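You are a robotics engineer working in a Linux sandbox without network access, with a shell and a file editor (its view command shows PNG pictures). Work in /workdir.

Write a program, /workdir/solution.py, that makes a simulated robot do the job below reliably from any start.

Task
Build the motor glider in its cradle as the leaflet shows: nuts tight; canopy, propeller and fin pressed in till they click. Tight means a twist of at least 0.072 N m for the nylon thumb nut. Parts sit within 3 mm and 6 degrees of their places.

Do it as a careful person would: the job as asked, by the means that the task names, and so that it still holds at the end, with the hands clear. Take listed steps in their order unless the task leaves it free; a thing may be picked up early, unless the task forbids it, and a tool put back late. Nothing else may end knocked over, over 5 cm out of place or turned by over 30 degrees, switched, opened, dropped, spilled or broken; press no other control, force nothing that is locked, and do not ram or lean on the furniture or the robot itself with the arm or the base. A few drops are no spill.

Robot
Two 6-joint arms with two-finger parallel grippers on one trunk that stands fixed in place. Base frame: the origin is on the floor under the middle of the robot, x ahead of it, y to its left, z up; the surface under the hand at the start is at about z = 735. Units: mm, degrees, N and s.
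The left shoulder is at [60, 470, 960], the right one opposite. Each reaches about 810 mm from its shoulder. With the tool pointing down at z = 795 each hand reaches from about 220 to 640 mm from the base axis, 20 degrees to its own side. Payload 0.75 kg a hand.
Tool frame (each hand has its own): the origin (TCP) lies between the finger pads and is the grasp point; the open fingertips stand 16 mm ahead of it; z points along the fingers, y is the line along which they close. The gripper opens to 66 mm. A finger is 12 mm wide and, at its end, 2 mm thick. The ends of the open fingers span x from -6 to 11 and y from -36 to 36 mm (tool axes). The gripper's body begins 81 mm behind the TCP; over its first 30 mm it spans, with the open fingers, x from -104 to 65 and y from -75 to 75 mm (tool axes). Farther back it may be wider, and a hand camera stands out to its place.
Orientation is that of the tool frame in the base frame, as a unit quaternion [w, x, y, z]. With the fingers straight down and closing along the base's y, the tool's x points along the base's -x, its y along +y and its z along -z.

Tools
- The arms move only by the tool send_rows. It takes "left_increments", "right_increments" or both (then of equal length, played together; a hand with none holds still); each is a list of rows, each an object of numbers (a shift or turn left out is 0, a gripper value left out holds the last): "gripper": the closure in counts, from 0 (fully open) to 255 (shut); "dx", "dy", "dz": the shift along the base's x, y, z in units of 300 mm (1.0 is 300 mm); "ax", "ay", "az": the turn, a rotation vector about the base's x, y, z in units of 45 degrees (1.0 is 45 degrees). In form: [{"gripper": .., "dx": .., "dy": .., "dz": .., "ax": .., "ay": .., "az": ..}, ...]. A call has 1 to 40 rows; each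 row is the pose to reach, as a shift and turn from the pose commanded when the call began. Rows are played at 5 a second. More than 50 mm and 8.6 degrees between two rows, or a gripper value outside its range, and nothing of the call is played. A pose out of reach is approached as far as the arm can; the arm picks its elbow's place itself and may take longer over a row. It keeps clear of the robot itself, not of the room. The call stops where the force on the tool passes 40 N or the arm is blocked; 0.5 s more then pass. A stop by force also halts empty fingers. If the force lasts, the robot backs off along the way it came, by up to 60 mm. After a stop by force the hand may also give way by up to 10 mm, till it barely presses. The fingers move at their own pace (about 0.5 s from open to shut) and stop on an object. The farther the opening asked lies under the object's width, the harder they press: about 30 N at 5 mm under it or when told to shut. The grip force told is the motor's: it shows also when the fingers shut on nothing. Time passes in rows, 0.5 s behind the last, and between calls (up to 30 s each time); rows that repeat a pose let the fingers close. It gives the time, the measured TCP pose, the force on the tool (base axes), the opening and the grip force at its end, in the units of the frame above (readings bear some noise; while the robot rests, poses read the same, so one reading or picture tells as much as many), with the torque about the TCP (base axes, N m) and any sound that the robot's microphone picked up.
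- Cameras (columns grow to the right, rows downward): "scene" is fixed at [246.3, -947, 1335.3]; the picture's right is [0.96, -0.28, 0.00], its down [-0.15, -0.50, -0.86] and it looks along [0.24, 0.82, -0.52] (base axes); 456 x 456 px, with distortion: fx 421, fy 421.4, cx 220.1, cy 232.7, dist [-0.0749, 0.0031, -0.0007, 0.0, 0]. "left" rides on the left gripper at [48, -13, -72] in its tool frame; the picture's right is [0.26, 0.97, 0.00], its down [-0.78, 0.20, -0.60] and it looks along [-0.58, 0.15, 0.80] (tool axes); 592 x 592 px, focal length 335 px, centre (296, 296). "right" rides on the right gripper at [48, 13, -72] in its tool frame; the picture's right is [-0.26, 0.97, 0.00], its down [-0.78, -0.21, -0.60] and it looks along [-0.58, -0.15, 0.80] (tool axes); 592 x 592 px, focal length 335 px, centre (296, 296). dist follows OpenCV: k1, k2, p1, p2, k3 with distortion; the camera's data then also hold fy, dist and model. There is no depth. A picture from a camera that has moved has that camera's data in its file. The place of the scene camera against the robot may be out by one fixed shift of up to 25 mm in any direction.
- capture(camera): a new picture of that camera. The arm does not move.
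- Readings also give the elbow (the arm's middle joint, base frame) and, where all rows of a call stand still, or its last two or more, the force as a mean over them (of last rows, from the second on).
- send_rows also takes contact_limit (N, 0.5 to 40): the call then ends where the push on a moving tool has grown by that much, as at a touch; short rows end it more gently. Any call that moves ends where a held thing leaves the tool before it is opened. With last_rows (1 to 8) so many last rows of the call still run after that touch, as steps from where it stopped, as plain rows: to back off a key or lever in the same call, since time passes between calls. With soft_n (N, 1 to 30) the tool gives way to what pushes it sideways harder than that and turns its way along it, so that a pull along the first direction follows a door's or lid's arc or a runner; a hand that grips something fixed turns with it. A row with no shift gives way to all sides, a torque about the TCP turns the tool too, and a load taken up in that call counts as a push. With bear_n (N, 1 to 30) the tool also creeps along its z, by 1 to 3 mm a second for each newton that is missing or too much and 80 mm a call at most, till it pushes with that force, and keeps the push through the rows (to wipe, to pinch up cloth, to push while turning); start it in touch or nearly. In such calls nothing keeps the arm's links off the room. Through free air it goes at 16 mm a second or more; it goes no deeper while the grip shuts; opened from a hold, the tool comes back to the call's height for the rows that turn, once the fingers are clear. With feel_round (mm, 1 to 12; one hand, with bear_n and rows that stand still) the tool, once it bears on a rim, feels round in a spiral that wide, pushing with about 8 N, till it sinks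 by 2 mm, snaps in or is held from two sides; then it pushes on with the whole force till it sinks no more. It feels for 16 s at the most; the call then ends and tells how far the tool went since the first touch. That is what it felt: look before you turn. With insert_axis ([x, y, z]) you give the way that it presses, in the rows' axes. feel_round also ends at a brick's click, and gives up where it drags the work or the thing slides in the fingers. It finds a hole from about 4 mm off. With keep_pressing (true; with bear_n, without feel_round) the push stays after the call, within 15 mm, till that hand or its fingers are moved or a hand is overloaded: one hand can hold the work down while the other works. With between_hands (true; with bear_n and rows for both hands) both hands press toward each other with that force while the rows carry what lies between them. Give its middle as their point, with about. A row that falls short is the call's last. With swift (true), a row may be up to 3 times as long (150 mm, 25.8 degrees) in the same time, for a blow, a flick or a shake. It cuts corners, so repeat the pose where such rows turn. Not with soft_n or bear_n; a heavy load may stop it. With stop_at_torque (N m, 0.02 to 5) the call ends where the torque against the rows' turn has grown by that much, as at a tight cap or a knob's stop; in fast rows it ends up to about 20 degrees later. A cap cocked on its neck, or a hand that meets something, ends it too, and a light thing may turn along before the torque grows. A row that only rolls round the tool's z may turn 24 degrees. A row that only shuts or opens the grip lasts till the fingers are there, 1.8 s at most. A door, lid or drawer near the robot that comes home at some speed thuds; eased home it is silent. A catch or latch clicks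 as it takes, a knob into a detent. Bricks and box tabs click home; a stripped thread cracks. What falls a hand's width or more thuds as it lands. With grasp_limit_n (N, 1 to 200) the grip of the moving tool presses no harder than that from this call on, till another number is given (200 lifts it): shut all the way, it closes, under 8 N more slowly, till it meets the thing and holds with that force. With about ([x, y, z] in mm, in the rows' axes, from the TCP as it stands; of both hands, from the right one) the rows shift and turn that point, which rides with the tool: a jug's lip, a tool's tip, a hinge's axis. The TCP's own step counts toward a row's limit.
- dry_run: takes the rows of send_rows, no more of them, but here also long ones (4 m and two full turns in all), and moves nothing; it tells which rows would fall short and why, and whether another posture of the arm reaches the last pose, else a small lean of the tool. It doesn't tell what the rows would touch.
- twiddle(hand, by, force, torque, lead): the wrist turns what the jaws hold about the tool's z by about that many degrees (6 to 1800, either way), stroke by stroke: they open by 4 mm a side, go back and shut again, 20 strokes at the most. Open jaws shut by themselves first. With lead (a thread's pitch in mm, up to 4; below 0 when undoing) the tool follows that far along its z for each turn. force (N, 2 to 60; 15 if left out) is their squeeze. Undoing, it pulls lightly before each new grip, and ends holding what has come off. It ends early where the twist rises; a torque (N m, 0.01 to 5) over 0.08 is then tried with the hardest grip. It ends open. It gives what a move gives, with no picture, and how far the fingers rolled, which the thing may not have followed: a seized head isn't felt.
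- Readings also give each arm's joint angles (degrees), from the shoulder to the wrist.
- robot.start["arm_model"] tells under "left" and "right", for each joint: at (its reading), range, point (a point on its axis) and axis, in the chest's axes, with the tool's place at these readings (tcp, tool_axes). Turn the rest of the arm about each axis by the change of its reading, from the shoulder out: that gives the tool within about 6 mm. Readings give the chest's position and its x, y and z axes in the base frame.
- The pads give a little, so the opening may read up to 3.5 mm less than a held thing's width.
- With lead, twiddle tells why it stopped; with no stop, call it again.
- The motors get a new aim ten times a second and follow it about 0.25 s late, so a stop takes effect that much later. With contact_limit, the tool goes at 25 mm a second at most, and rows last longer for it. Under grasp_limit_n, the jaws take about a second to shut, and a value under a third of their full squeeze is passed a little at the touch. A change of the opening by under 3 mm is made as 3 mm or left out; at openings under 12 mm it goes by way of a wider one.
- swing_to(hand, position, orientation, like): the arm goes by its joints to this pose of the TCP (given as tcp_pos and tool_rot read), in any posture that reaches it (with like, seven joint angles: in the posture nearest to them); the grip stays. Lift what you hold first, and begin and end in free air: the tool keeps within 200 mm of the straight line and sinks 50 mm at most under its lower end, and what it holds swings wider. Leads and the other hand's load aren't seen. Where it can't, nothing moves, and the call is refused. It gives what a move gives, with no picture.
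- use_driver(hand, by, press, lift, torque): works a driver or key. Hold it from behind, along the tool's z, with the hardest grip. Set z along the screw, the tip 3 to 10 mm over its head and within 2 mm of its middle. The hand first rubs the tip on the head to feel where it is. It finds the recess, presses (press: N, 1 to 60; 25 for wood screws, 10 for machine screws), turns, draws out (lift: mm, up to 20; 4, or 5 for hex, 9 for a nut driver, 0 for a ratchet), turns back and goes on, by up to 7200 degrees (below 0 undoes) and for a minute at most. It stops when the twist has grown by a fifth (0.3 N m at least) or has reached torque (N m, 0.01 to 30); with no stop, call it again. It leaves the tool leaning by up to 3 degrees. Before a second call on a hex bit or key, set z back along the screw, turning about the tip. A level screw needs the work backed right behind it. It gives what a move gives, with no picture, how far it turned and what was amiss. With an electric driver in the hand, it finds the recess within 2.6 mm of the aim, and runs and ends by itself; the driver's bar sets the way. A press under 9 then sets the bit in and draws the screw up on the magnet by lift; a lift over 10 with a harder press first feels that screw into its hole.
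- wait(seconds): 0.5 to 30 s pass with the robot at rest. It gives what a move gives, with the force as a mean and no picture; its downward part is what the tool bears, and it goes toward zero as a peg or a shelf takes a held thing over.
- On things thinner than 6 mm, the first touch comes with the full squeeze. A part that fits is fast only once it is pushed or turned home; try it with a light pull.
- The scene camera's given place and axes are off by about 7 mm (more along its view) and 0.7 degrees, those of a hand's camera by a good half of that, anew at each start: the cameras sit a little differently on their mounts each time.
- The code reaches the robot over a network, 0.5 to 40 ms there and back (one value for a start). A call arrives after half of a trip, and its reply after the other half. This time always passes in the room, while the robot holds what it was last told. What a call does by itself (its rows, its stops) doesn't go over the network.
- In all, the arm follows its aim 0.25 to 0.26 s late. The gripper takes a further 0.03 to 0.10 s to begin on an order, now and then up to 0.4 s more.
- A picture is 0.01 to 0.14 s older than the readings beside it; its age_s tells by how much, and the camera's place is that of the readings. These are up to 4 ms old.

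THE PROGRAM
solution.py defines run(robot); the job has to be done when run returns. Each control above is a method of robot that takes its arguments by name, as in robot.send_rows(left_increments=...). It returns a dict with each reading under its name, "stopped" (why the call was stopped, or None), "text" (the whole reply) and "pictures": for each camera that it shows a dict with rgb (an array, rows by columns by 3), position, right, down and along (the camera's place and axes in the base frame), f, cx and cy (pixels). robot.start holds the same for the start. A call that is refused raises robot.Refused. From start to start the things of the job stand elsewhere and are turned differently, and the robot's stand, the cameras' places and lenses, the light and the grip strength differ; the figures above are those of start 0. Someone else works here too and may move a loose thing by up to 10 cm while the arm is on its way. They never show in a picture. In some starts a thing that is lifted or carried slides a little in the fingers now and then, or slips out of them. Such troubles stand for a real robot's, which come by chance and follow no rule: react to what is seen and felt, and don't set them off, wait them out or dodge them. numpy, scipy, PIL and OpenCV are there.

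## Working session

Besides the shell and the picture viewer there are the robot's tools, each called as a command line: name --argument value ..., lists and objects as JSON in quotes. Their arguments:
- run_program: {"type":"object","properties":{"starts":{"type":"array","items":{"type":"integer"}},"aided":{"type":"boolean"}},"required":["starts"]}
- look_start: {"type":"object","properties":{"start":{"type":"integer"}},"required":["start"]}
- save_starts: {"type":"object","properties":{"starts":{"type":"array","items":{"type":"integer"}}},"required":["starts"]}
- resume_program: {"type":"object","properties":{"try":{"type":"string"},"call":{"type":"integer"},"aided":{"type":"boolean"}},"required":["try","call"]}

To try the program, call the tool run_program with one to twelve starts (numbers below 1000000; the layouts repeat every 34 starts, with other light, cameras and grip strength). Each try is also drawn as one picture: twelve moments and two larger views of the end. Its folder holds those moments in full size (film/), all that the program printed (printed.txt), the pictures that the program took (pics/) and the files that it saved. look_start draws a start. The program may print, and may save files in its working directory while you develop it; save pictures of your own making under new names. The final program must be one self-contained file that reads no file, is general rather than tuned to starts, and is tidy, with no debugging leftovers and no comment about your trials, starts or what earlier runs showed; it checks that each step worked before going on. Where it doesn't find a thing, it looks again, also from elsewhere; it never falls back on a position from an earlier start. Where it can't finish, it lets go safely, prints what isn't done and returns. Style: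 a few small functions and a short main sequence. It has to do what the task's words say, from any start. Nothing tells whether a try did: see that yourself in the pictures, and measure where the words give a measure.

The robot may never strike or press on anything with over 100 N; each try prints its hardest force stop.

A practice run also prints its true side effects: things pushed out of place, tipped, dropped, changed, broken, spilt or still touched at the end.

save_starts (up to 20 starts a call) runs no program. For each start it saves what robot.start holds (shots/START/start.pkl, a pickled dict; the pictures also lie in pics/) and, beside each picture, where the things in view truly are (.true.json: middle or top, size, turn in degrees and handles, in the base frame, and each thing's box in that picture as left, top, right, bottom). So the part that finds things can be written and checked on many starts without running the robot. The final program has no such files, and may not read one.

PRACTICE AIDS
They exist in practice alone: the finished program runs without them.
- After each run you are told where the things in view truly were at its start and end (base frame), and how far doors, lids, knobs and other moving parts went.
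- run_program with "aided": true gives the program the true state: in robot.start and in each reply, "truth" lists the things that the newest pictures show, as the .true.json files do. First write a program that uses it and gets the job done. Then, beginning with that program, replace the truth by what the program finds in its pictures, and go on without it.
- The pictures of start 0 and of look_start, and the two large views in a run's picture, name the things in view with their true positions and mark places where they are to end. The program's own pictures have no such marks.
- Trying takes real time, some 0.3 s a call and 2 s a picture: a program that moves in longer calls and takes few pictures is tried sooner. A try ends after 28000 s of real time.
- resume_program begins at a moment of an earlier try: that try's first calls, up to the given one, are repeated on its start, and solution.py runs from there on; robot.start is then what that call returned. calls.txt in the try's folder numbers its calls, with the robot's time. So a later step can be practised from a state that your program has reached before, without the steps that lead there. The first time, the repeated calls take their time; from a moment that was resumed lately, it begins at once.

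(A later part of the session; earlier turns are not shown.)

```bash
cd /workdir; cat src/c_view.py src/d_arm.py
```

```text
from b_model import *  #DEV


# ---------------------------------------------------------------- pictures

def quality(fit):
    """The share of a fitted outline that lies on edges of the picture."""
    return fit[2] / (fit[3] + 10)


class Patch:
    """A patch of a picture, to be matched with silhouettes; what is hidden doesn't count against them."""

    def __init__(self, hull, hidden):
        margin = int(np.ptp(hull, axis=0).max() / 2) + 8
        self.corner, (width, height) = hull.min(0).astype(int) - margin, np.ptp(hull, axis=0).astype(int) + 2 * margin
        self.mask = np.zeros((height, width), 'u1')
        self.mask = self.drawn(hull)
        outside = np.pad(hidden, margin, constant_values=True)[self.corner[1] + margin:, self.corner[0] + margin:]
        self.open = ~outside[:height, :width] | self.mask
        self.centre = self.centre_of(self.mask)

    def drawn(self, pixels):
        hull = cv2.convexHull(np.clip((pixels - self.corner) * 8, -1e5, 1e5).round().astype('i4'))
        return cv2.fillConvexPoly(np.zeros(self.mask.shape, 'u1'), hull, 1, shift=3) > 0

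    def centre_of(self, mask):
        moments = cv2.moments(mask.view('u1'))
        return self.corner + np.array([moments['m10'], moments['m01']]) / max(moments['m00'], 1)

    def match(self, pixels):
        """How well the hull of some pixels covers the patch, the share of it that is in sight, and how far it lies off."""
        whole = self.drawn(pixels)
        seen = whole & self.open
        return np.sum(seen & self.mask) / np.sum(seen | self.mask), seen.sum() / max(whole.sum(), 1), self.centre_of(seen) - self.centre


class View:
    """A picture with the pose of its camera and the things that may hide others in it."""

    def __init__(self, picture, camera):
        self.rgb = cv2.GaussianBlur(picture['rgb'].astype('f4'), (0, 0), 0.7)
        self.focal, self.centre = picture['f'], np.array([picture['cx'], picture['cy']]) - 0.5
        self.size = self.rgb.shape[0]
        self.camera, self.hand = camera, None

    @staticmethod
    def planned(camera):
        """A blank view, to work out what a hand's camera would see."""
        return View(dict(rgb=np.zeros((592, 1, 3)), f=335, cx=296, cy=296), camera)

    def project(self, points):
        local = apply(inv(self.camera), points)
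        return local[..., :2] / np.maximum(local[..., 2:], 1.0) * self.focal + self.centre

    def rays(self, pixels):
        return unit(np.c_[(pixels - self.centre) / self.focal, np.ones(len(pixels))]) @ self.camera[:3, :3].T

    def on_level(self, pixels, height):
        rays = self.rays(np.atleast_2d(pixels))
        return self.camera[:3, 3] + rays * ((height - self.camera[2, 3]) / np.minimum(rays[:, 2:], -1e-3))

    def inside(self, pixels, margin):
        return np.all((pixels > margin) & (pixels < self.size - 1 - margin), -1)

    def colours(self, pixels):
        return cv2.remap(self.rgb, pixels.astype('f4'), None, cv2.INTER_LINEAR, borderMode=cv2.BORDER_REPLICATE)

    def depths(self, pixels, shape, frame):
        """For each solid of the shape, how far away it is behind each pixel."""
        eye, rays = apply(inv(frame), self.camera[:3, 3]), self.rays(pixels) @ frame[:3, :3]
        return np.array([solid.hit(eye, rays) for solid in shape.solids])

    def across(self, points, tangents):
        """Pixels of edge points, and the unit steps in the picture that lead outward across the edge."""
        pixels = self.project(points)
        along = unit(self.project(points + 0.1 * tangents) - pixels)
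        return pixels, np.c_[-along[:, 1], along[:, 0]]

    def samples(self, shape, frame, others, spacing=4.0):
        """Points on the shape's edges that are in plain sight, in its own frame, with their tangents and tints."""
        eye, found = apply(inv(frame), self.camera[:3, 3]), [np.zeros((0, 11))]
        for index, item in enumerate(shape.solids + shape.marks):
            for a, b in item.outline(eye) if item.tint is not None else ():
                count = int(min(norm(np.subtract(*self.project(apply(frame, (a, b))))) / spacing + 0.6, 150))
                shares = (np.arange(count)[:, None] + 0.5) / max(count, 1)
                found.append(np.c_[a + shares * (b - a), np.tile(np.r_[unit(b - a), item.tint, index, norm(b - a)], (count, 1))])
        found = np.vstack(found)
        found = found[self.inside(self.project(apply(frame, found[:, :3])), 4) & (apply(inv(self.camera) @ frame, found[:, :3])[:, 2] > 5)]
        pixels, outward = self.across(apply(frame, found[:, :3]), found[:, 3:6] @ frame[:3, :3].T)
        away, owner = norm(found[:, :3] - eye, axis=1), found[:, 9].astype(int)
        keep = self.depths(pixels, shape, frame).min(0) > away - 1.5
        beyond = self.depths(pixels + 2 * outward, shape, frame)
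        for index, solid in enumerate(shape.solids):
            alike = [i for i, other in enumerate(shape.solids) if other.tint == solid.tint or other.tint is None]
            keep &= (owner != index) | np.isinf(beyond[alike].min(0))
        for (other, place), side in itertools.product(others, (-3, 3)):
            keep &= self.depths(pixels + side * outward, other, place).min(0) > away - 0.5
        return found[keep, :3], found[keep, 3:6], found[keep, 6:9]

    def edges(self, pixels, outward, tints, reach):
        """Along each outward step, where the best edge of the right tint lies (nan where there is none)."""
        steps, along = np.arange(-reach - 3, reach + 3.1, 0.5), outward[:, ::-1] * (1, -1)
        lines = pixels[:, None] + steps[:, None] * outward[:, None]
        colours = sum(self.colours(lines + side * along[:, None]) for side in (-1.2, 0, 1.2)) / 3
        logs = np.log(colours + 12)
        contrast = np.einsum('ijk,ik->ij', logs[:, 2:-10] - logs[:, 10:-2], tints)
        slope = norm(colours[:, 6:-4] - colours[:, 4:-6], axis=2)
        before, here, after = slope[:, :-2], slope[:, 1:-1], slope[:, 2:]
        offsets = steps[6:-6]
        score = np.where((here >= before) & (here > after) & (here > 4) & (contrast > 0.1), np.minimum(contrast, 0.7), 0)
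        score *= np.exp(-(offsets / reach) ** 2)
        rows, best = np.arange(len(pixels)), score.argmax(1)
        before, here, after = before[rows, best], here[rows, best], after[rows, best]
        exact = offsets[best] + 0.25 * (after - before) / np.maximum(2 * here - before - after, 1e-6)
        return np.where(score[rows, best] > 0, exact, np.nan)

    def contrasts(self, shape, frame, shifts):
        """How well the shape's outline stands out with the shape shifted along its own axes by each of these."""
        points, tangents, tints = self.samples(shape, frame, ())
        if len(points) < 6:
            return np.zeros(len(shifts))
        _, outward = self.across(apply(frame, points), tangents @ frame[:3, :3].T)
        pixels = self.project(apply(frame, points + shifts[:, None]))
        inner, outer = [np.log(self.colours(pixels + side * outward) + 12) for side in (-4, 4)]
        return np.clip(np.sum((inner - outer) * tints, 2), 0, 0.5).mean(1)

    def fit(self, shape, frame, doubt, others=(), reaches=(8, 4, 2), about=None):
        """Moves a shape from a guessed pose until its edges lie on the picture's.

        doubt is the guess's covariance for a step about the given point. Returns the pose, its covariance, the number
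        of edge points that agree and the number that should be in sight.
        """
        about, guess = frame[:3, 3] if about is None else about, frame
        prior = weight = inv(doubt)
        agree = np.zeros(0, bool)
        for reach in reaches:
            points, tangents, tints = self.samples(shape, frame, others)
            if len(points) < 6:
                return guess, doubt, 0, len(points)
            pixels, outward = self.across(apply(frame, points), tangents @ frame[:3, :3].T)
            offsets = self.edges(pixels, outward, tints, reach)
            seen = np.isfinite(offsets)
            targets = pixels + outward * np.nan_to_num(offsets)[:, None]
            for scale in np.maximum(reach * np.array([1, 0.5, 0.35, 0.25]), 0.6):
                world, done = apply(frame, points), between(guess, frame, about)
                pixels, local = self.project(world), apply(inv(self.camera), world)
                miss = np.sum((pixels - targets) * outward, 1)
                pull = np.c_[outward, -np.sum(outward * local[:, :2], 1) / local[:, 2]] * self.focal / local[:, 2:] @ self.camera[:3, :3].T
                slopes = np.c_[pull, np.radians(np.cross(world - about - done[:3], pull))]
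                trust = seen / (1 + (miss / scale) ** 2) ** 2 / max(reach / 2, 1) ** 2
                weight = slopes.T @ (slopes * trust[:, None]) + prior
                frame = moved(frame, -np.linalg.solve(weight, slopes.T @ (trust * miss) + prior @ done), about + done[:3])
            agree = seen & (np.abs(miss) < 1.2)
        return frame, inv(weight), int(agree.sum()), len(agree)

    def seek(self, shape, frames, shifts):
        """Of some poses, each shifted by each of some steps, the one at which the shape's outline stands out best."""
        scores = np.array([self.contrasts(shape, frame, shifts @ frame[:3, :3]) for frame in frames])
        best, shift = np.unravel_index(scores.argmax(), scores.shape)
        return moved(frames[best], shifts[shift])

    def slide(self, shape, frame, others, shifts):
        """For each of some shifts along a shape's y, how many points of its crosswise edges lie on edges of the picture."""
        samples = np.hstack(self.samples(shape, frame, others))
        points, tangents, tints = np.hsplit(samples[np.abs(samples[:, 4]) < 0.7], 3)
        if len(points) == 0:
            return np.zeros(len(shifts))
        offsets = [self.edges(*self.across(apply(frame, points + shift * Y), tangents @ frame[:3, :3].T), tints, 2) for shift in shifts]
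        return np.sum(np.abs(offsets) < 1.5, 1)

    def cover(self, things):
        """The pixels behind which these things lie, with a margin."""
        coarse = np.argwhere(np.ones((self.size // 4,) * 2))[:, ::-1] * 4 + 1.5
        hit = np.any([np.isfinite(self.depths(coarse, *thing).min(0)) for thing in things], 0).reshape(self.size // 4, -1)
        return cv2.dilate(np.kron(hit, np.ones((4, 4), 'u1')), np.ones((5, 5), 'u1')) > 0

    def patches(self, shade, blocked, bridge):
        """Outlines of compact patches in a map, bridging gaps that wide, each cut out at the level where its border is sharpest."""
        shade, found, kept = cv2.morphologyEx(np.where(blocked, 0, shade), cv2.MORPH_CLOSE, cv2.getStructuringElement(2, (bridge, bridge))), [], []
        slope = np.hypot(*np.gradient(shade)) * (cv2.dilate(blocked.astype('u1'), np.ones((3, 3), 'u1')) == 0)
        for level in np.arange(0.2, 2.2, 0.1):
            for border in cv2.findContours((shade > level).astype('u1'), cv2.RETR_LIST, cv2.CHAIN_APPROX_NONE)[0]:
                hull = cv2.convexHull(border)[:, 0].astype('f4')
                if -cv2.contourArea(border, True) > max(40, 0.6 * cv2.contourArea(hull)):
                    found.append((slope[border[:, 0, 1], border[:, 0, 0]].mean(), hull))
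        for sharpness, hull in sorted(found, key=lambda entry: -entry[0]):
            if sharpness > 0.03 and all(cv2.intersectConvexConvex(hull, other)[0] < 0.6 * max(map(cv2.contourArea, (hull, other))) for other in kept):
                kept.append(hull)
        return kept

    def board_mask(self):
        red, green, blue = np.moveaxis(cv2.GaussianBlur(self.rgb, (0, 0), 1.0) + 2, 2, 0)
        return (blue > 1.25 * red) & (blue < 3.4 * red) & (green > 1.1 * red) & (blue > 1.08 * green) & (blue < 1.85 * green) & (blue > 40)

    def grid_lines(self):
        """Pixels on the middle of the board's thin pale lines, and the lines' directions there."""
        mask = cv2.erode(self.board_mask().astype('u1'), np.ones((9, 9), 'u1')) > 0
        if mask.sum() < 500:
            return np.zeros((0, 2)), np.zeros((0, 2))
        smooth = cv2.GaussianBlur(np.log(self.rgb[..., 0] + self.rgb[..., 1] + 10), (0, 0), 1.2)
        dx, dy = cv2.Sobel(smooth, -1, 1, 0) / 8, cv2.Sobel(smooth, -1, 0, 1) / 8
        xx, xy, yy = [cv2.GaussianBlur(cv2.Sobel(a, -1, i, 1 - i) / 8, (0, 0), 0.6) for a, i in ((dx, 1), (dx, 0), (dy, 0))]
        strength = np.hypot((xx - yy) / 2, xy)
        crest = np.maximum(strength - (xx + yy) / 2, 0) * mask
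        cos2, sin2, total = [cv2.GaussianBlur(a * crest, (0, 0), 3) for a in ((yy - xx) / 2, -xy, strength)]
        nx, ny = np.cos(np.arctan2(sin2, cos2) / 2), np.sin(np.arctan2(sin2, cos2) / 2)
        bend = xx * nx * nx + 2 * xy * nx * ny + yy * ny * ny
        shift = -(dx * nx + dy * ny) / np.minimum(bend, -1e-6)
        on = mask & (bend < -3.5 * np.median(np.abs(bend[mask]))) & (np.abs(shift) < 0.55) & (np.hypot(cos2, sin2) > 0.7 * total)
        _, labels, boxes, _ = cv2.connectedComponentsWithStats(cv2.dilate(on.astype('u1'), np.ones((3, 3), 'u1')))
        on &= (np.hypot(boxes[:, 2], boxes[:, 3]) > 14)[labels]
        return np.argwhere(on)[:, ::-1] + shift[on][:, None] * np.c_[nx[on], ny[on]], np.c_[-ny[on], nx[on]]

    def find_board(self, landmarks, doubt, hand):
        """Corrects a camera pose that is far off by the outlines of the board and the big things on it.

        Returns the pose's covariance, or None where they don't fit.
        """
        sparse = np.argwhere(np.ones((self.size // 10,) * 2))[:, ::-1] * 10
        sparse = sparse[(self.rays(sparse)[:, 2] < -0.4) & (self.rgb[sparse[:, 1], sparse[:, 0]].max(1) > 60)]
        votes, spots = np.where(self.board_mask()[sparse[:, 1], sparse[:, 0]], 1, -0.5), self.on_level(sparse, 0)
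        shifts, eye, tries = np.arange(-250, 251, 5), self.camera[:3, 3], []
        odds = np.add.outer(shifts ** 2 / doubt[0, 0], shifts ** 2 / doubt[1, 1])
        for turn in range(-12, 13, 2):
            turned_spots = (spots - eye) @ rot(turn * Z).T + eye
            on_x, on_y = [1.0 * (np.abs(turned_spots[:, i] + shifts[:, None]) < BOARD_HALF[i]) for i in (0, 1)]
            scores = on_x * votes @ on_y.T - odds - turn ** 2 / doubt[5, 5]
            i, j = np.unravel_index(scores.argmax(), scores.shape)
            tries.append((scores[i, j], np.array([shifts[i], shifts[j], 0, 0, 0, turn])))
        shifted = moved(self.camera, max(tries, key=lambda entry: entry[0])[1])
        tilted = [moved(shifted, (0, 0, 0, *tilt, 0), shifted[:3, 3] * (1, 1, 0)) for tilt in ((0, 0), (3, 3), (3, -3), (-3, 3), (-3, -3))]
        fits = [self.fit(landmarks, self.camera @ inv(camera), doubt, [hand], (32, 20, 12, 6, 3, 2), eye) for camera in [self.camera] + tilted]
        frame, sure, agree, expected = max(fits, key=lambda fit: fit[2])
        self.camera = inv(frame) @ self.camera
        return 4 * sure + spread(1, 1, 1, 0.2, 0.2, 0.2) if agree > max(100, 0.6 * expected) else None

    def fit_grid(self, doubt):
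        """Refines the camera's pose from the grid; returns the weight of that measurement, or None if there is none."""
< truncated lines 240-278 >
... * fore[:, 2] + HAND * hand[:, 2], hand)


def joints_for(tools):
    """Joint angles for one or many tool poses; out of reach the arm is stretched toward them."""
    wrist = tools[..., :3, 3] - HAND * tools[..., :3, 2]
    (x, y, z), far, upper, crook = np.moveaxis(wrist, -1, 0), norm(wrist, axis=-1), norm(UPPER_ARM), np.arctan2(*UPPER_ARM[::2])
    waist = np.arctan2(y, x)
    shoulder = np.arctan2(np.hypot(x, y), z) - np.arccos(np.clip((far ** 2 + upper ** 2 - FOREARM ** 2) / (2 * upper * far), -1, 1)) - crook
    elbow = np.arccos(np.clip((far ** 2 - upper ** 2 - FOREARM ** 2) / (2 * upper * FOREARM), -1, 1)) + crook
    (cw, cp), (sw, sp) = np.cos([waist, shoulder + elbow])[..., None], np.sin([waist, shoulder + elbow])[..., None]
    out, side, up = cw * tools[..., 0, :3] + sw * tools[..., 1, :3], cw * tools[..., 1, :3] - sw * tools[..., 0, :3], tools[..., 2, :3]
    down, along = cp * out - sp * up, sp * out + cp * up
    return np.degrees(np.stack([waist, shoulder, elbow, np.arctan2(side[..., 2], down[..., 2]), np.arccos(np.clip(along[..., 2], -1, 1)),
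                                np.arctan2(along[..., 1], -along[..., 0])], -1))


def strain(joints, slack=0):
    """How awkward a posture is: it grows near the joints' ends and as the arm stretches, and is inf out of reach."""
    spare = np.minimum(joints - LOWEST, HIGHEST - joints).min(-1) + slack
    return np.where(spare > 0, 8 / (np.abs(spare) + 4) + (np.maximum(52 - joints[..., 2], 0) / 12) ** 2, np.inf)


def slopes(function, values, about=None):
    """How the pose that a function gives changes with each of its values."""
    here = function(values)
    return np.array([between(here, function(values + step), about) for step in 0.01 * np.eye(len(values))]).T / 0.01


def subdivided(path, shift=32.0, turn=7.0):
    """A path of joint angles in steps that move the tool by no more than these."""
    result = []
    for start, end in zip(path, path[1:]):
        tools = [tool_for(joints) for joints in np.linspace(start, end, 7)]
        steps = np.array([between(a, b) for a, b in zip(tools, tools[1:])])
        count = 6 * max(norm(steps[:, :3], axis=1).max() / shift, norm(steps[:, 3:], axis=1).max() / turn)
        result += list(np.linspace(start, end, int(count) + 2)[1:])
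    return np.array(result)


def as_rows(steps):
    return [dict(zip(('dx', 'dy', 'dz', 'ax', 'ay', 'az'), step)) for step in (np.array(steps) / (300, 300, 300, 45, 45, 45)).tolist()]


def camera_of(picture):
    return pose(picture['position'], np.array([picture['right'], picture['down'], picture['along']]).T)


class Arm:
    """One arm with its hand and camera. It learns how its readings differ from where the hand truly is."""

    def __init__(self, robot, side, sounds):
        self.robot, self.side, self.sounds = robot, side, sounds
        self.shoulder = np.add(robot.start['chest position'], robot.start['arm_model'][side]['point'][1])
        self.rest = np.array([-8 if side == 'left' else 8, -8, 95, 0, 85, 0])
        self.errors = np.zeros(24)
        self.error_doubt = spread(40, 40, 8, 0.7, 0.7, 0.7, 0.7, 0.7, 0.7, 3, 3, 3, 1, 1, 1, 0.4, 0.4, 0.4, *np.sqrt(np.diag(SCATTER)))
        self.read(robot.start)
        self.mount = self.nominal_mount = inv(tool_for(self.joints)) @ pose(-self.shoulder) @ camera_of(robot.start['pictures'][side])
        self.mount_quality, self.looked_from, self.located = 0, self.joints, False
        self.load = self.hold = self.aim = self.mat_colour = None

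    def read(self, reply):
        w, *axis = reply[self.side + '_tool_rot']
        turn = 2 * np.degrees(np.arctan2(norm(axis), w)) * unit(np.array(axis))
        self.joints = joints_for(pose(reply[self.side + '_tcp_pos'] - self.shoulder, turn))
        self.gap, self.squeeze = reply[self.side + '_finger_gap'], reply[self.side + '_grip_force']
        self.force, self.clicked = np.array(reply[self.side + '_wrist_force']), self.listen(reply) > 0
        self.moment = np.array(reply[self.side + '_moment'])  #DEV
        return reply

    def listen(self, reply):
        """Notes how many more parts were heard to snap in than to pop out."""
        heard = str(reply.get('heard'))
        clicks = len(re.findall('snap|click', heard)) - heard.count('pop')
        if clicks:
            self.sounds[reply['time']] = clicks
        return clicks

    def ends(self, errors):
        """What the errors put before and behind the chain of joints; the last six hold only near the present posture."""
        tip = errors[12:18] + errors[18:]
        return pose(self.shoulder - (520, 0, 747) + errors[:3], errors[3:6]), pose(tip[:3], tip[3:])

    def tool_at(self, joints, errors=None):
        errors = self.errors if errors is None else errors
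        base, tip = self.ends(errors)
        return base @ tool_for(joints + errors[6:12]) @ tip

    def joints_at(self, tools):
        base, tip = self.ends(self.errors)
        return joints_for(inv(base) @ tools @ inv(tip)) - self.errors[6:12]

    @property
    def tool(self):
        return self.tool_at(self.joints)

    @property
    def hand(self):
        return fingers(self.gap), self.tool

    def cloud(self, gap):
        """Points over the hand and what it holds, in the tool's frame."""
        return np.r_[hand_cloud(gap)[0][::3], np.zeros((0, 3)) if self.load is None else apply(self.hold, self.load.cloud)]

    @property
    def parked(self):
        return norm(self.joints - self.rest) < 6

    @property
    def board(self):
        """The board's pose in the robot's base frame."""
        return inv(self.ends(self.errors)[0] @ pose(-self.shoulder))

    def board_moved(self, shift, roughness=1.0):
        """Allows for a move of the board that is known only roughly."""
        levers = np.zeros((24, 3))
        levers[:2, :2], levers[:3, 2], levers[5, 2] = np.eye(2), np.radians(np.cross(Z, self.ends(self.errors)[0][:3, 3])), 1
        self.errors[:3] -= shift
        self.error_doubt = self.error_doubt + levers @ spread(*roughness * np.array([20, 15, 3])) @ levers.T

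    # ------------------------------------------------------------ seeing

    def capture(self):
        reply = self.robot.capture(camera=self.side)
        self.listen(reply)
        return reply['pictures'][self.side]

    def camera_at(self, errors):
        return self.tool_at(self.joints, errors) @ self.mount

    def look(self, picture=None, landmarks=None):
        """Takes a picture, and improves the arm's calibration by what it shows of the board."""
        picture = picture or self.capture()
        kept = np.r_[np.ones(18), np.full(6, 0.97 * np.exp(-norm(self.joints - self.looked_from) / 40))]
        self.errors, self.error_doubt, self.looked_from = kept * self.errors, np.outer(kept, kept) * self.error_doubt, self.joints
        self.error_doubt[18:, 18:] += (1 - kept[-1] ** 2) * SCATTER
        view, change = View(picture, self.camera_at(self.errors)), slopes(self.camera_at, self.errors)
        doubt = change @ self.error_doubt @ change.T + SCATTER
        if landmarks and (np.diag(doubt)[:3].max() > 7 ** 2 or np.diag(doubt)[3:].max() > 1.5 ** 2):
            doubt = view.find_board(landmarks, doubt, (fingers(self.gap - 6), self.tool))
        weight = view.fit_grid(doubt) if doubt is not None and self.mount_quality else None
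        self.located = weight is not None
        if self.located:
            self.mat_colour = np.median(np.log(view.rgb[view.board_mask()] + 8), 0)
            self.calibrate(view.camera, inv(weight) + SCATTER / 100)
        view.camera, view.hand = self.camera_at(self.errors), self.hand
        return view

    def calibrate(self, camera, doubt):
        """Fits the errors to a pose that the camera is measured to have."""
        before = self.errors
        for _ in range(3):
            change = slopes(self.camera_at, self.errors)
            gain = self.error_doubt @ change.T @ inv(change @ self.error_doubt @ change.T + doubt)
            self.errors = before + gain @ (between(self.camera_at(self.errors), camera) + change @ (self.errors - before))
        self.error_doubt = self.error_doubt - gain @ change @ self.error_doubt
        self.error_doubt = (self.error_doubt + self.error_doubt.T) / 2

    def find_fingers(self, picture):
        """Measures where the camera sits on the hand, unless an earlier picture showed the fingers better."""
        view, shape, shifts, fits = View(picture, self.nominal_mount), fingers(self.gap), corners(*3 * [np.linspace(-9, 9, 13)]), []
        scores = view.contrasts(shape, pose(), shifts)
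        for _ in range(6):
            shift = shifts[scores.argmax()]
            scores[norm(shifts - shift, axis=1) < 3] = 0
            fits.append(view.fit(shape, pose(shift), spread(4, 4, 4, 0.4, 0.4, 0.4), reaches=(6, 4, 2)))
        best = max(fits, key=quality)
        note('fingers', best[2:], between(pose(), best[0]))  #DEV
        if quality(best) > max(0.8, self.mount_quality + 0.02):
            self.mount, self.mount_quality = inv(best[0]) @ self.nominal_mount, quality(best)

    # ------------------------------------------------------------ moving

    def holds(self):
        least = self.width / 4 if self.load.foam else self.width - 4.5
        return self.squeeze > 1 and least < self.gap < self.width + 3

    def rows(self, steps, gap=None, **options):
        """Sends shifts and turns from the pose last commanded, and gives the reason if the call was stopped."""
        rows = as_rows(steps)
        for row, opening in zip(rows, () if gap is None else np.broadcast_to(gap, len(rows))):
            row['gripper'] = int(np.clip((66.2 - opening) / 0.2612, 0, 255)) if opening else 255
        try:
            reply = self.read(self.robot.send_rows(**{self.side + '_increments': rows}, **options))
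        except self.robot.Refused as refusal:
            raise Trouble(str(refusal)) from None
        if self.aim is not None:
            self.aim = tool_for(self.joints) if reply['stopped'] else moved(self.aim, steps[-1])
        if self.load is not None and self.load.clicks and self.clicked:
            self.load.clicked = True
        return reply['stopped'] or ''

    def step(self, steps, gap=None, **options):
        """Plays rows to their end. Foam that gives in the grip is reported as lost; then the rest is sent again."""
        start = tool_for(self.joints) if self.aim is None else self.aim
        stopped = self.rows(steps, gap, **options)
        if 'left the tool' in stopped and (self.load is None or self.holds()):
            rest, row = np.array([between(tool_for(self.joints), moved(start, step)) for step in steps]), int(re.search(r'\d+', stopped)[0])
            done = min(range(max(row - 3, 1), row + 1), key=lambda index: norm(rest[index - 1]))
            if done < len(rest):
                self.step(rest[done:], gap)
        elif stopped and 'reach' not in stopped and 'short' not in stopped:
            raise Trouble(stopped)

    def send(self, aims, gap=None, touching=False):
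        """Sends joint angles. In free air the arm is taken to be where it was last sent; in touch its aim is kept track of."""
        start = tool_for(self.joints) if self.aim is None else self.aim
        self.aim = start if touching else None
        self.step([between(start, tool_for(aim)) for aim in aims], gap)

    def play(self, path, gap=None):
        """Goes through joint angles from where the arm is now, a little ahead of them to overcome friction."""
        lead = STICTION * np.tanh(np.diff(np.vstack([self.joints, path]), axis=0) / 0.1)
        self.send(np.vstack([path + lead, path[-1] + lead[-1], path[-1]]), gap)

    def follow(self, path, gap=None):
        """Goes along a path of any length through free air."""
        path = subdivided([self.joints, *path])
        while len(path):
            turns = [norm(rotvec(tool_for(joints) @ inv(tool_for(self.joints)))) for joints in path[:36]]
            count = int(np.sum(np.maximum.accumulate(turns) < 150))
            self.play(path[:count], gap)
            path = path[count:]
            path = subdivided([self.joints, *path], 40, 8) if len(path) else path

    def glide(self, goal, gap=None):
        """Goes to a tool pose near by on a straight line."""
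        start, change = self.tool, between(self.tool, goal)
        count = int(max(norm(change[:3]) / 10, norm(change[3:]) / 5)) + 1
        path = self.joints_at(np.array([moved(start, change * share) for share in np.linspace(0, 1, count + 1)[1:]]))
        path[:, 2] = np.maximum(path[:, 2], 17)
        self.play(path, gap)

    def close_in(self, goal, straight, way=Z, gap=None):
        """Backs off and comes to a pose, on a straight line for the last stretch.

        The joints always arrive from the same side, so friction shifts them alike each time and a repeat makes up for it.
        """
        axes = self.ends(self.errors)[0][:3, :3]
        step, way = (between(self.tool, goal).reshape(2, 3) @ axes).ravel(), way @ axes
        aside = rot(self.joints[0] * Z) @ (-9, 8, 14) + 8 * (way - way[2] * Z)
        clear, top = max(straight + step[:3] @ way, 0) * way, step + np.r_[straight * way + aside, 0, 0, 0]
        start = np.r_[clear, 0, 0, 0]
        count = int(max(norm((top - start)[:3]) / 20, norm(top[3:]) / 4)) + 2
        rows = [start] * (1 + int(norm(clear) / 10)) if clear.any() else []
        rows = [row * (index + 1) / len(rows) for index, row in enumerate(rows)] + [*np.linspace(start, top, count)[1:], top, top]
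        rows += [top - np.r_[share * aside, 0, 0, 0] for share in (0.3, 0.55, 0.8)]
        slow = min(straight, 18)
        heights = np.r_[np.arange(straight, slow, -7), np.linspace(slow, 0, int(slow / 3) + 2)]
        rows += [step + np.r_[height * way, 0, 0, 0] for height in heights]
        self.step(rows, gap)

    def miss(self, goal, point):
        """How far a point that rides with the tool is from its mark at the goal, and how far the tool is turned."""
        return between(goal, self.tool, point)

    def pushing(self, tool, force, point):
        """The joint angles to aim for so that the tool, if it is held up at a pose, pushes with a force at a point."""
        joints = self.joints_at(tool)
        return joints + np.degrees(slopes(self.tool_at, joints, point)[:3].T @ force) / STIFFNESS

    def push(self, goal, force, point, rows=4):
        start, end = self.joints if self.aim is None else joints_for(self.aim), self.pushing(goal, force, point)
        count = max(rows, len(subdivided([start, end], 25, 5)))
        self.send([*np.linspace(start, end, count + 1)[1:], end], touching=True)

    def relax(self):
        """Takes back whatever the arm aims beyond where it is."""
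        if self.aim is not None:
            self.send(subdivided([joints_for(self.aim), self.joints], 15, 3))

    def grip(self, gap, force=200):
        self.step([np.zeros(6)], gap, grasp_limit_n=force)
```

```bash
cd /workdir; cat src/e_kit.py src/f_plan.py
```

```text
from d_arm import *  #DEV


# ---------------------------------------------------------------- the parts and how to hold them

LEANS = range(-55, 56, 5)
SKEWS = list(itertools.product((0, -15, 15, -30, 30), (0, -12, 12)))
# Ranges of the logarithms of red to green, of green and of blue to green, each less that of the board's mat.
WHITISH = (0.15, -0.7, -0.45), (0.55, 2, -0.1)
HUES = dict(battery=((0.1, -1.2, -3), (0.72, 2, -0.72)), receiver=((0, -3, -0.4), (0.5, -0.45, 0.04)), servo=((-1, -3, 0.06), (0.25, 0.3, 1)),
            canopy=((-0.2, -3, -0.09), (0.24, -0.55, 0.2)), fin=((0.75, -2, -0.45), (2, 0, 0)), nut=((0.54, -1.2, -1.05), (1.15, 0.3, -0.44)),
            propeller=WHITISH, tailplane=WHITISH, wing=WHITISH)


def askew(tools, swing, tilt):
    """Tool poses swung about the upright and tilted sideways; a loose part lines up with the fingers as they shut."""
    result = pose(turn=swing * Z) @ tools @ moved(pose(), (0, 0, 0, tilt, 0, 0), PINCH)
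    result[..., :3, 3] += (tools - result)[..., :3, :] @ np.r_[PINCH, 1]
    return result


def pinches(point, axis, width, leans, cost=0.0):
    """Tool poses in a part's frame that close along an axis on a point, each with the width held and a cost."""
    result = []
    for lean, across in itertools.product(leans, (axis, -axis)):
        along = rot(lean * axis) @ (X if axis[2] else -Z)
        turn = np.c_[np.cross(across, along), across, along]
        result.append((pose(point - turn @ PINCH, turn), width, cost))
    return result


def top_pinches(point, axis, width, cost=0.0):
    """Grips on what a box shows above its pocket; the more the hand leans, the higher its tips have to be."""
    return [grip for lean in LEANS for grip in pinches(point + 3 * abs(np.sin(np.radians(lean))) * Z, axis, width, [lean], cost)]


def middle_pinches(size):
    return [grip for axis, width in zip((X, Y, Z), size) for grip in pinches(size[2] / 2 * Z, axis, width, range(0, 360, 15), 1)]


def box_pinches(size):
    return top_pinches(12.5 * Z, X, size[0]) + top_pinches(12.5 * Z, Y, size[1], 0.3) + middle_pinches(size)


def servo_pinches(horn):
    grips = top_pinches((0, 5, 13), X, 11) + top_pinches((0, 7.5, 13), X, 11, 0.5) + top_pinches(13.5 * Z, Y, 22) + middle_pinches((11, 22, 20))
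    return [(hold, width, cost) for hold, width, cost in grips if horn.distance(apply(hold, hand_cloud(width)[0])).min() > 2.5]


def rests(shape):
    """The poses in which a shape lies on a level top at the origin, the upright one first."""
    planes, result = ConvexHull(shape.points).equations, []
    heights = -(planes[:, :3] @ shape.middle + planes[:, 3])
    for down in (-Z, X, -X, Y, -Y, Z):
        best = np.argmin(heights + 1000 * (planes[:, :3] @ down < 0.95))
        axis = np.cross(planes[best, :3], -Z)
        turn = rot(angle(planes[best, :3], -Z) * (unit(axis) if norm(axis) > 1e-6 else Y))
        result.append(pose(heights[best] * Z - turn @ shape.middle, turn))
    return result


class Part:
    """A piece of the kit. Its seat is in the fuselage's frame; it goes in against its way, and over its depth.

    After that it may have a thread to go down. Twins are the turns that leave it looking the same. Its crown is where a
    fingertip can press it home. Foam gives under the fingers.
    """

    def __init__(self, name, shape, seat, depth, grips, crown=None, twins=1, home=None, way=Z, thread=0, squeeze=200,
                 clicks=False, foam=False, drops=False):
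        self.name, self.shape, self.seat, self.depth, self.way, self.thread, self.clicks = name, shape, pose(seat), depth, way, thread, clicks
        self.grips, self.widths, self.costs = map(np.array, zip(*grips))
        self.twins = np.array([pose(turn=turn * Z) for turn in np.arange(twins) * 360 / twins])
        self.rests, self.cloud = rests(shape), shape.cloud(6)
        self.hue, self.vivid = HUES[name], name in ('battery', 'servo', 'nut')
        self.crown, self.home, self.foam, self.squeeze, self.drops = crown, home, foam, squeeze, drops
        self.frame, self.source, self.lost_at, self.tries = home, home, None, 0
        self.clicked = self.done = self.stuck = self.upset = False

    def lose(self, place, upset=False):
        """Forgets where the part is; if it was upset, it may lie any way up."""
        self.frame, self.lost_at, self.upset = None, place, self.upset or upset

    def shun(self, grip):
        """Makes a grip that has failed, and those like it, less likely to be chosen again."""
        self.costs = self.costs + 2 * (np.einsum('ijk,jk->i', self.grips[:, :3, :3], self.grips[grip, :3, :3]) > 2.93)


def kit():
    """The parts in the leaflet's order."""
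    battery, receiver, servo = Shape([Solid(bevelled(16, 44, 20, 1.5), YELLOW)]), Shape([Solid(bevelled(14, 22, 20, 1.5), DARK)]), servo_shape()
    parts = [Part('battery', battery, (0, 136, 54), 10, box_pinches((16, 44, 20)), 20 * Z, 2),
             Part('receiver', receiver, (0, 96, 54), 10, box_pinches((14, 22, 20)), 20 * Z, 2)]
    parts += [Part('servo', servo, (0, y, 54), 10, servo_pinches(servo.solids[2]), (0, -5, 25.7)) for y in (-39, -71)]
    grips = [grip for y, z in ((0, 6), (-18, 6), (16, 6), (-34, 6), (28, 5), (8, 11), (-25, 11))
             for grip in pinches((0, y, z), X, 42, LEANS, abs(y) / 12 + (z - 6) / 3)]
    parts.append(Part('canopy', canopy_shape(), (0, 123.3, DECK), 16, grips, (0, -5, 25.3), clicks=True))
    parts.append(Part('propeller', propeller_shape(), (0, 200, 56), 12, pinches((0, 17, -1), X, 26, range(-55, -14, 5)),
                      home=pose((2, 370, 21), 8.5 * Y), way=Y, clicks=True))
    grips = pinches(1.3 * Z, Y, 59.3, range(-15, 16, 5)) + pinches(2.4 * Z, Y, 59.3, range(-15, 16, 5), 1)
    parts.append(Part('tailplane', tailplane_shape(), (0, -176, DECK), 4, grips, (6, 0, 5), home=pose((20, -285, 10)), foam=True, squeeze=7, drops=True))
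    parts.append(Part('fin', fin_shape(), (0, -176, 53), 16, pinches((0, -3, 32), X, 5, LEANS), home=pose((100, -385, 0)),
                      clicks=True, foam=True))
    grips = [grip for lean in range(-10, 31, 5) for grip in pinches((0, -33, 3.4 + abs(lean - 9) / 14), X, 32, [lean])]
    parts.append(Part('wing', WING, (0, 28, 80), 20, grips, 9 * Z, home=WING_HOME, foam=True, squeeze=7))
    grips = pinches(7.5 * Z, Y, 15.5, range(-135, 136, 5)) + pinches(6 * Z, Z, 12, range(0, 360, 15), 1)
    return parts + [Part('nut', nut_shape(), (0, y, 89), 7, grips, twins=24, thread=4) for y in STUDS]
from e_kit import *  #DEV


# ---------------------------------------------------------------- planning

Carry = collections.namedtuple('Carry', 'arm grip start take gap end last')


def room(things, points, slack=0.0):
    """The least room between some points and the things."""
    return min(shape.distance(apply(inv(frame), points), np.broadcast_to(slack, len(points))) for shape, frame in things)


def assembled(parts):
    """The fuselage with these parts in their seats."""
    shapes = [FUSELAGE] + [part.shape.at(part.seat) for part in parts]
    return Shape([solid for shape in shapes for solid in shape.solids], [mark for shape in shapes for mark in shape.marks])


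class Bench:
    """The arms and what is known of the things on the table."""

    def __init__(self, robot):
        self.robot, self.sounds = robot, {}
        self.arms = [Arm(robot, side, self.sounds) for side in ('left', 'right')]
        self.parts, self.glider, self.fuselage, self.board_home, self.upset = kit(), FUSELAGE, FUSELAGE_HOME, None, False

    def other(self, arm):
        return self.arms[arm is self.arms[0]]

    def board_place(self):
        return np.mean([arm.board[:3, 3] for arm in self.arms], 0)

    def board_distance(self):
        return self.board_place()[0]

    def set_done(self, part, done):
        part.done = done
        self.glider = assembled([part for part in self.parts if part.done])

    def unsnapped(self):
        """How many of the parts that have clicked in were heard to pop out again."""
        return sum(part.clicked for part in self.parts) - sum(self.sounds.values())

    def things(self, but=None):
        away = [but] + [arm.load for arm in self.arms]
        lying = [(part.shape, part.frame) for part in self.parts if part not in away and not part.done and part.frame is not None]
        return [(STANDS, pose()), (self.glider, self.fuselage)] + lying

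    def obstacles(self, but=None):
        return [(GROUND, pose()), (BEAM, inv(self.arms[0].board))] + self.things(but)

    def landmarks(self):
        """The big things by which the board is known."""
        shapes = [shape.at(frame) for shape, frame in self.things() if shape is self.glider or shape is WING]
        return Shape([solid for shape in shapes for solid in shape.solids], [MAT] + shapes[0].marks[:3])

    def opening(self, part, frame, hold, width, leeway=0):
        """How far the fingers can open to come down round a part that lies at a frame, or None.

        They touch nothing, or graze other things by no more than the leeway.
        """
        things, tool = self.obstacles(part), frame @ hold
        for gap in np.minimum(width + np.array([1.5, 22, 14, 10, 7]), 66):
            (points, slack), wide = hand_cloud(gap), gap > width + 2
            points, lifts = apply(tool, points), (6, 14, 24, 36) if wide else ()
            points, slack = np.vstack([points] + [points[::3] + lift * Z for lift in lifts]), np.r_[slack, np.tile(slack[::3], len(lifts))]
            free = all(room([thing], points, slack) > max(gap - width, 5) / 10 - leeway * (index > 1) for index, thing in enumerate(things))
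            if not wide and not free:
                break
            if wide and free and (part.foam or room([(part.shape, frame)], points) > 2 - leeway / 3):
                return gap
        return None

    def headroom(self, points, but=None):
        """How far some points have to be lifted to be well clear of the things."""
        return next((lift for lift in range(0, 84, 6) if room(self.things(but), points + lift * Z) > 12), 84)

    def way_out(self, arm):
        """The least shift that takes a part just gripped from under whatever overhangs it."""
        points, things = apply(arm.tool, arm.cloud(arm.gap)) + 4 * Z, self.things()
        least = min(room(things, points), 2) - 1
        for shift in sorted(corners(*2 * [np.arange(-42, 43, 6)], [0]), key=norm):
            if all(room(things, points + shift + lift * Z) > 1.5 for lift in range(arm.load.depth + 4, 80, 10)):
                if all(room(things, points + share * shift) > least for share in (0.25, 0.5, 0.75, 1)):
                    return shift
        return np.zeros(3)

    def hold_costs(self, part, frames, way=Z, skew=(0, 0)):
        """How awkward each grip is for each arm with the part at each frame; inf where it is out of reach."""
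        tools = askew(np.asarray(frames)[:, None] @ part.grips, *skew)
        leans = np.degrees(np.arccos(np.clip(-tools[..., 2, 2], -1, 1)))
        fair = leans < np.where(tools[..., 2, 0] > 0, 46, 56)
        costs = np.full((len(frames), len(self.arms), len(part.grips)), np.inf, 'f4')
        for index, arm in enumerate(self.arms):
            strains = [strain(arm.joints_at(pose(way * height) @ tools[fair])) for height in (0, part.depth + 8)]
            costs[:, index][fair] = (leans[fair] / 25) ** 2 + np.maximum(*strains)
        return costs + part.costs + norm(skew) / 3

    def spots(self, part, beyond):
        """Free places for putting a part down, that far from the board's middle line or more, and how crowded each is."""
        half = norm(part.shape.high - part.shape.low) / 2
        places = corners(np.arange(-145, 130, 15), [y for y in range(-420, 421, 30) if abs(y) >= beyond], [0])
        things = self.things(part) + [(assembled(self.parts), self.fuselage)]
        free = np.min([solid.distance(apply(inv(frame), places + lift * Z)) for shape, frame in things for solid in shape.solids
                       for lift in (8, 50, 90)], 0)
        free = np.minimum(np.minimum(free, 70), (BOARD_HALF - np.abs(places[:, :2])).min(1) + 8) - half
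        chosen = []
        for index in np.argsort(-free):
            if free[index] > 6 and all(norm(places[index] - places[other]) > 70 for other in chosen):
                chosen.append(index)
        return places[chosen], 25 / (free[chosen] + 10)

    def stops(self, part, rests, beyond=0):
        """Frames in which a part could be put down, and the costs of holding it there."""
        places, crowded = self.spots(part, beyond)
        frames = np.array([pose(place, turn * Z) @ rest for place in places for turn in range(0, 360, 30) for rest in rests]).reshape(-1, 4, 4)
        return frames, self.hold_costs(part, frames) + np.repeat(crowded, 12 * len(rests))[:, None, None]

    def chain(self, part, takes, goals, stops=None, leeway=0):
        """The cheapest way to one of the goals, with up to two stops: its cost and its first carry, or None.

        Takes are the ways to pick the part up, as (frame, skew) with the costs of each grip; those found blocked are struck out.
        """
        (starts, first), ends = takes, len(goals[0])
        frames, costs = goals if stops is None else map(np.concatenate, zip(goals, stops))
        free = functools.cache(lambda node, grip: self.opening(part, frames[node], part.grips[grip], part.widths[grip]))
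        while True:
            onward, stages = np.where(np.arange(len(frames)) < ends, 0, np.inf), []
            for _ in range(3):
                totals = costs + onward[:, None, None]
                stages.append((totals.argmin(0), costs + totals.min(0)))
                onward = np.minimum(onward, stages[-1][1].min((1, 2)) + 4)
            totals = first + totals.min(0)
            for start, arm, grip in zip(*np.unravel_index(np.argsort(totals, None)[:np.isfinite(totals).sum()], totals.shape)):
                frame, skew = starts[start]
                take = inv(frame) @ askew(frame @ part.grips[grip], *skew)
                if gap := self.opening(part, frame, take, part.widths[grip], leeway):
                    break
                first[start, :, grip] = np.inf
            else:
                return None
            node = stages.pop()[0][arm, grip]
            carry, needs = Carry(self.arms[arm], grip, frame, take, gap, frames[node], node < ends), [(node, grip)]
            while node >= ends:
                targets, finish = stages.pop()
                hold = np.unravel_index(finish[node].argmin(), finish[node].shape)
                needs += [(node, hold[1]), (targets[hold], hold[1])]
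                node = targets[hold]
            blocked = [need for need in needs if not free(*need)]
            if not blocked:
                return totals[start, arm, grip], carry
            for node, grip in blocked:
                costs[node, :, grip] = np.inf

    def takes(self, part, skews=SKEWS):
        frames = part.frame @ part.twins
        return [(frame, skew) for skew in skews for frame in frames], np.concatenate([self.hold_costs(part, frames, Z, skew) for skew in skews])

    def seats(self, part):
        frames = self.fuselage @ part.seat @ part.twins
        return frames, 2 * self.hold_costs(part, frames, part.way)

    def plan(self, part, aside=False, leeway=0):
        """The next carry toward a part's seat or to a place aside, by way of free places where that is much easier, or None."""
        takes, goals = self.takes(part), self.stops(part, part.rests[:1], 270) if aside else self.seats(part)
        best = self.chain(part, takes, goals, None, leeway)
        for rests, fair in ((part.rests[:1], 8), (part.rests[:3], 1000)):
            if best is None or (best[0] > fair and part.home is None):
                best = self.chain(part, takes, goals, self.stops(part, rests), leeway)

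    def stays_in_reach(self, part):
        """Whether a part will still be easy to take when the parts before it have been built in."""
        glider, self.glider = self.glider, assembled(self.parts[:self.parts.index(part)])
        best = self.chain(part, self.takes(part, SKEWS[:1]), self.seats(part))
        self.glider = glider
        return best is not None and best[0] < 9

    def route(self, arm, goal, gap):
        """Joint angles that lead to the goal's, over whatever is in the way."""
        points = arm.cloud(gap)

        def clearance(joints):
            return room(self.obstacles(), apply(arm.tool_at(joints), points))

        needed = min(20, clearance(arm.joints) - 1, clearance(goal) - 1)
        for lift in (0, 4, 8, 14, 22, 32):
            up = np.array([0, -lift, 0, 0, 0, 0])
            path = [arm.joints + up, goal + up, goal] if lift else [goal]
            over = subdivided([arm.joints + up, goal + up], 15, 6)
            if all(clearance(joints) > (20 if lift else needed) for joints in over):
                break
        return path

    def travel(self, arm, goal, gap=None):
        """Takes a hand to a pose in free air; the other hand makes way first."""
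        other = self.other(arm)
        if other.aim is None and min(norm((other.tool - tool)[:2, 3]) for tool in np.linspace(arm.tool, goal, 6)) < 400:
            self.park(other)
        joints = np.clip(arm.joints_at(goal), LOWEST - 4, HIGHEST + 4)
        arm.follow(self.route(arm, joints, arm.gap if gap is None else max(gap, arm.gap)), gap)

    def park(self, *arms):
        for arm in arms:
            if not arm.parked:
                arm.follow(self.route(arm, arm.rest, 66), 66 if arm.load is None else None)
```

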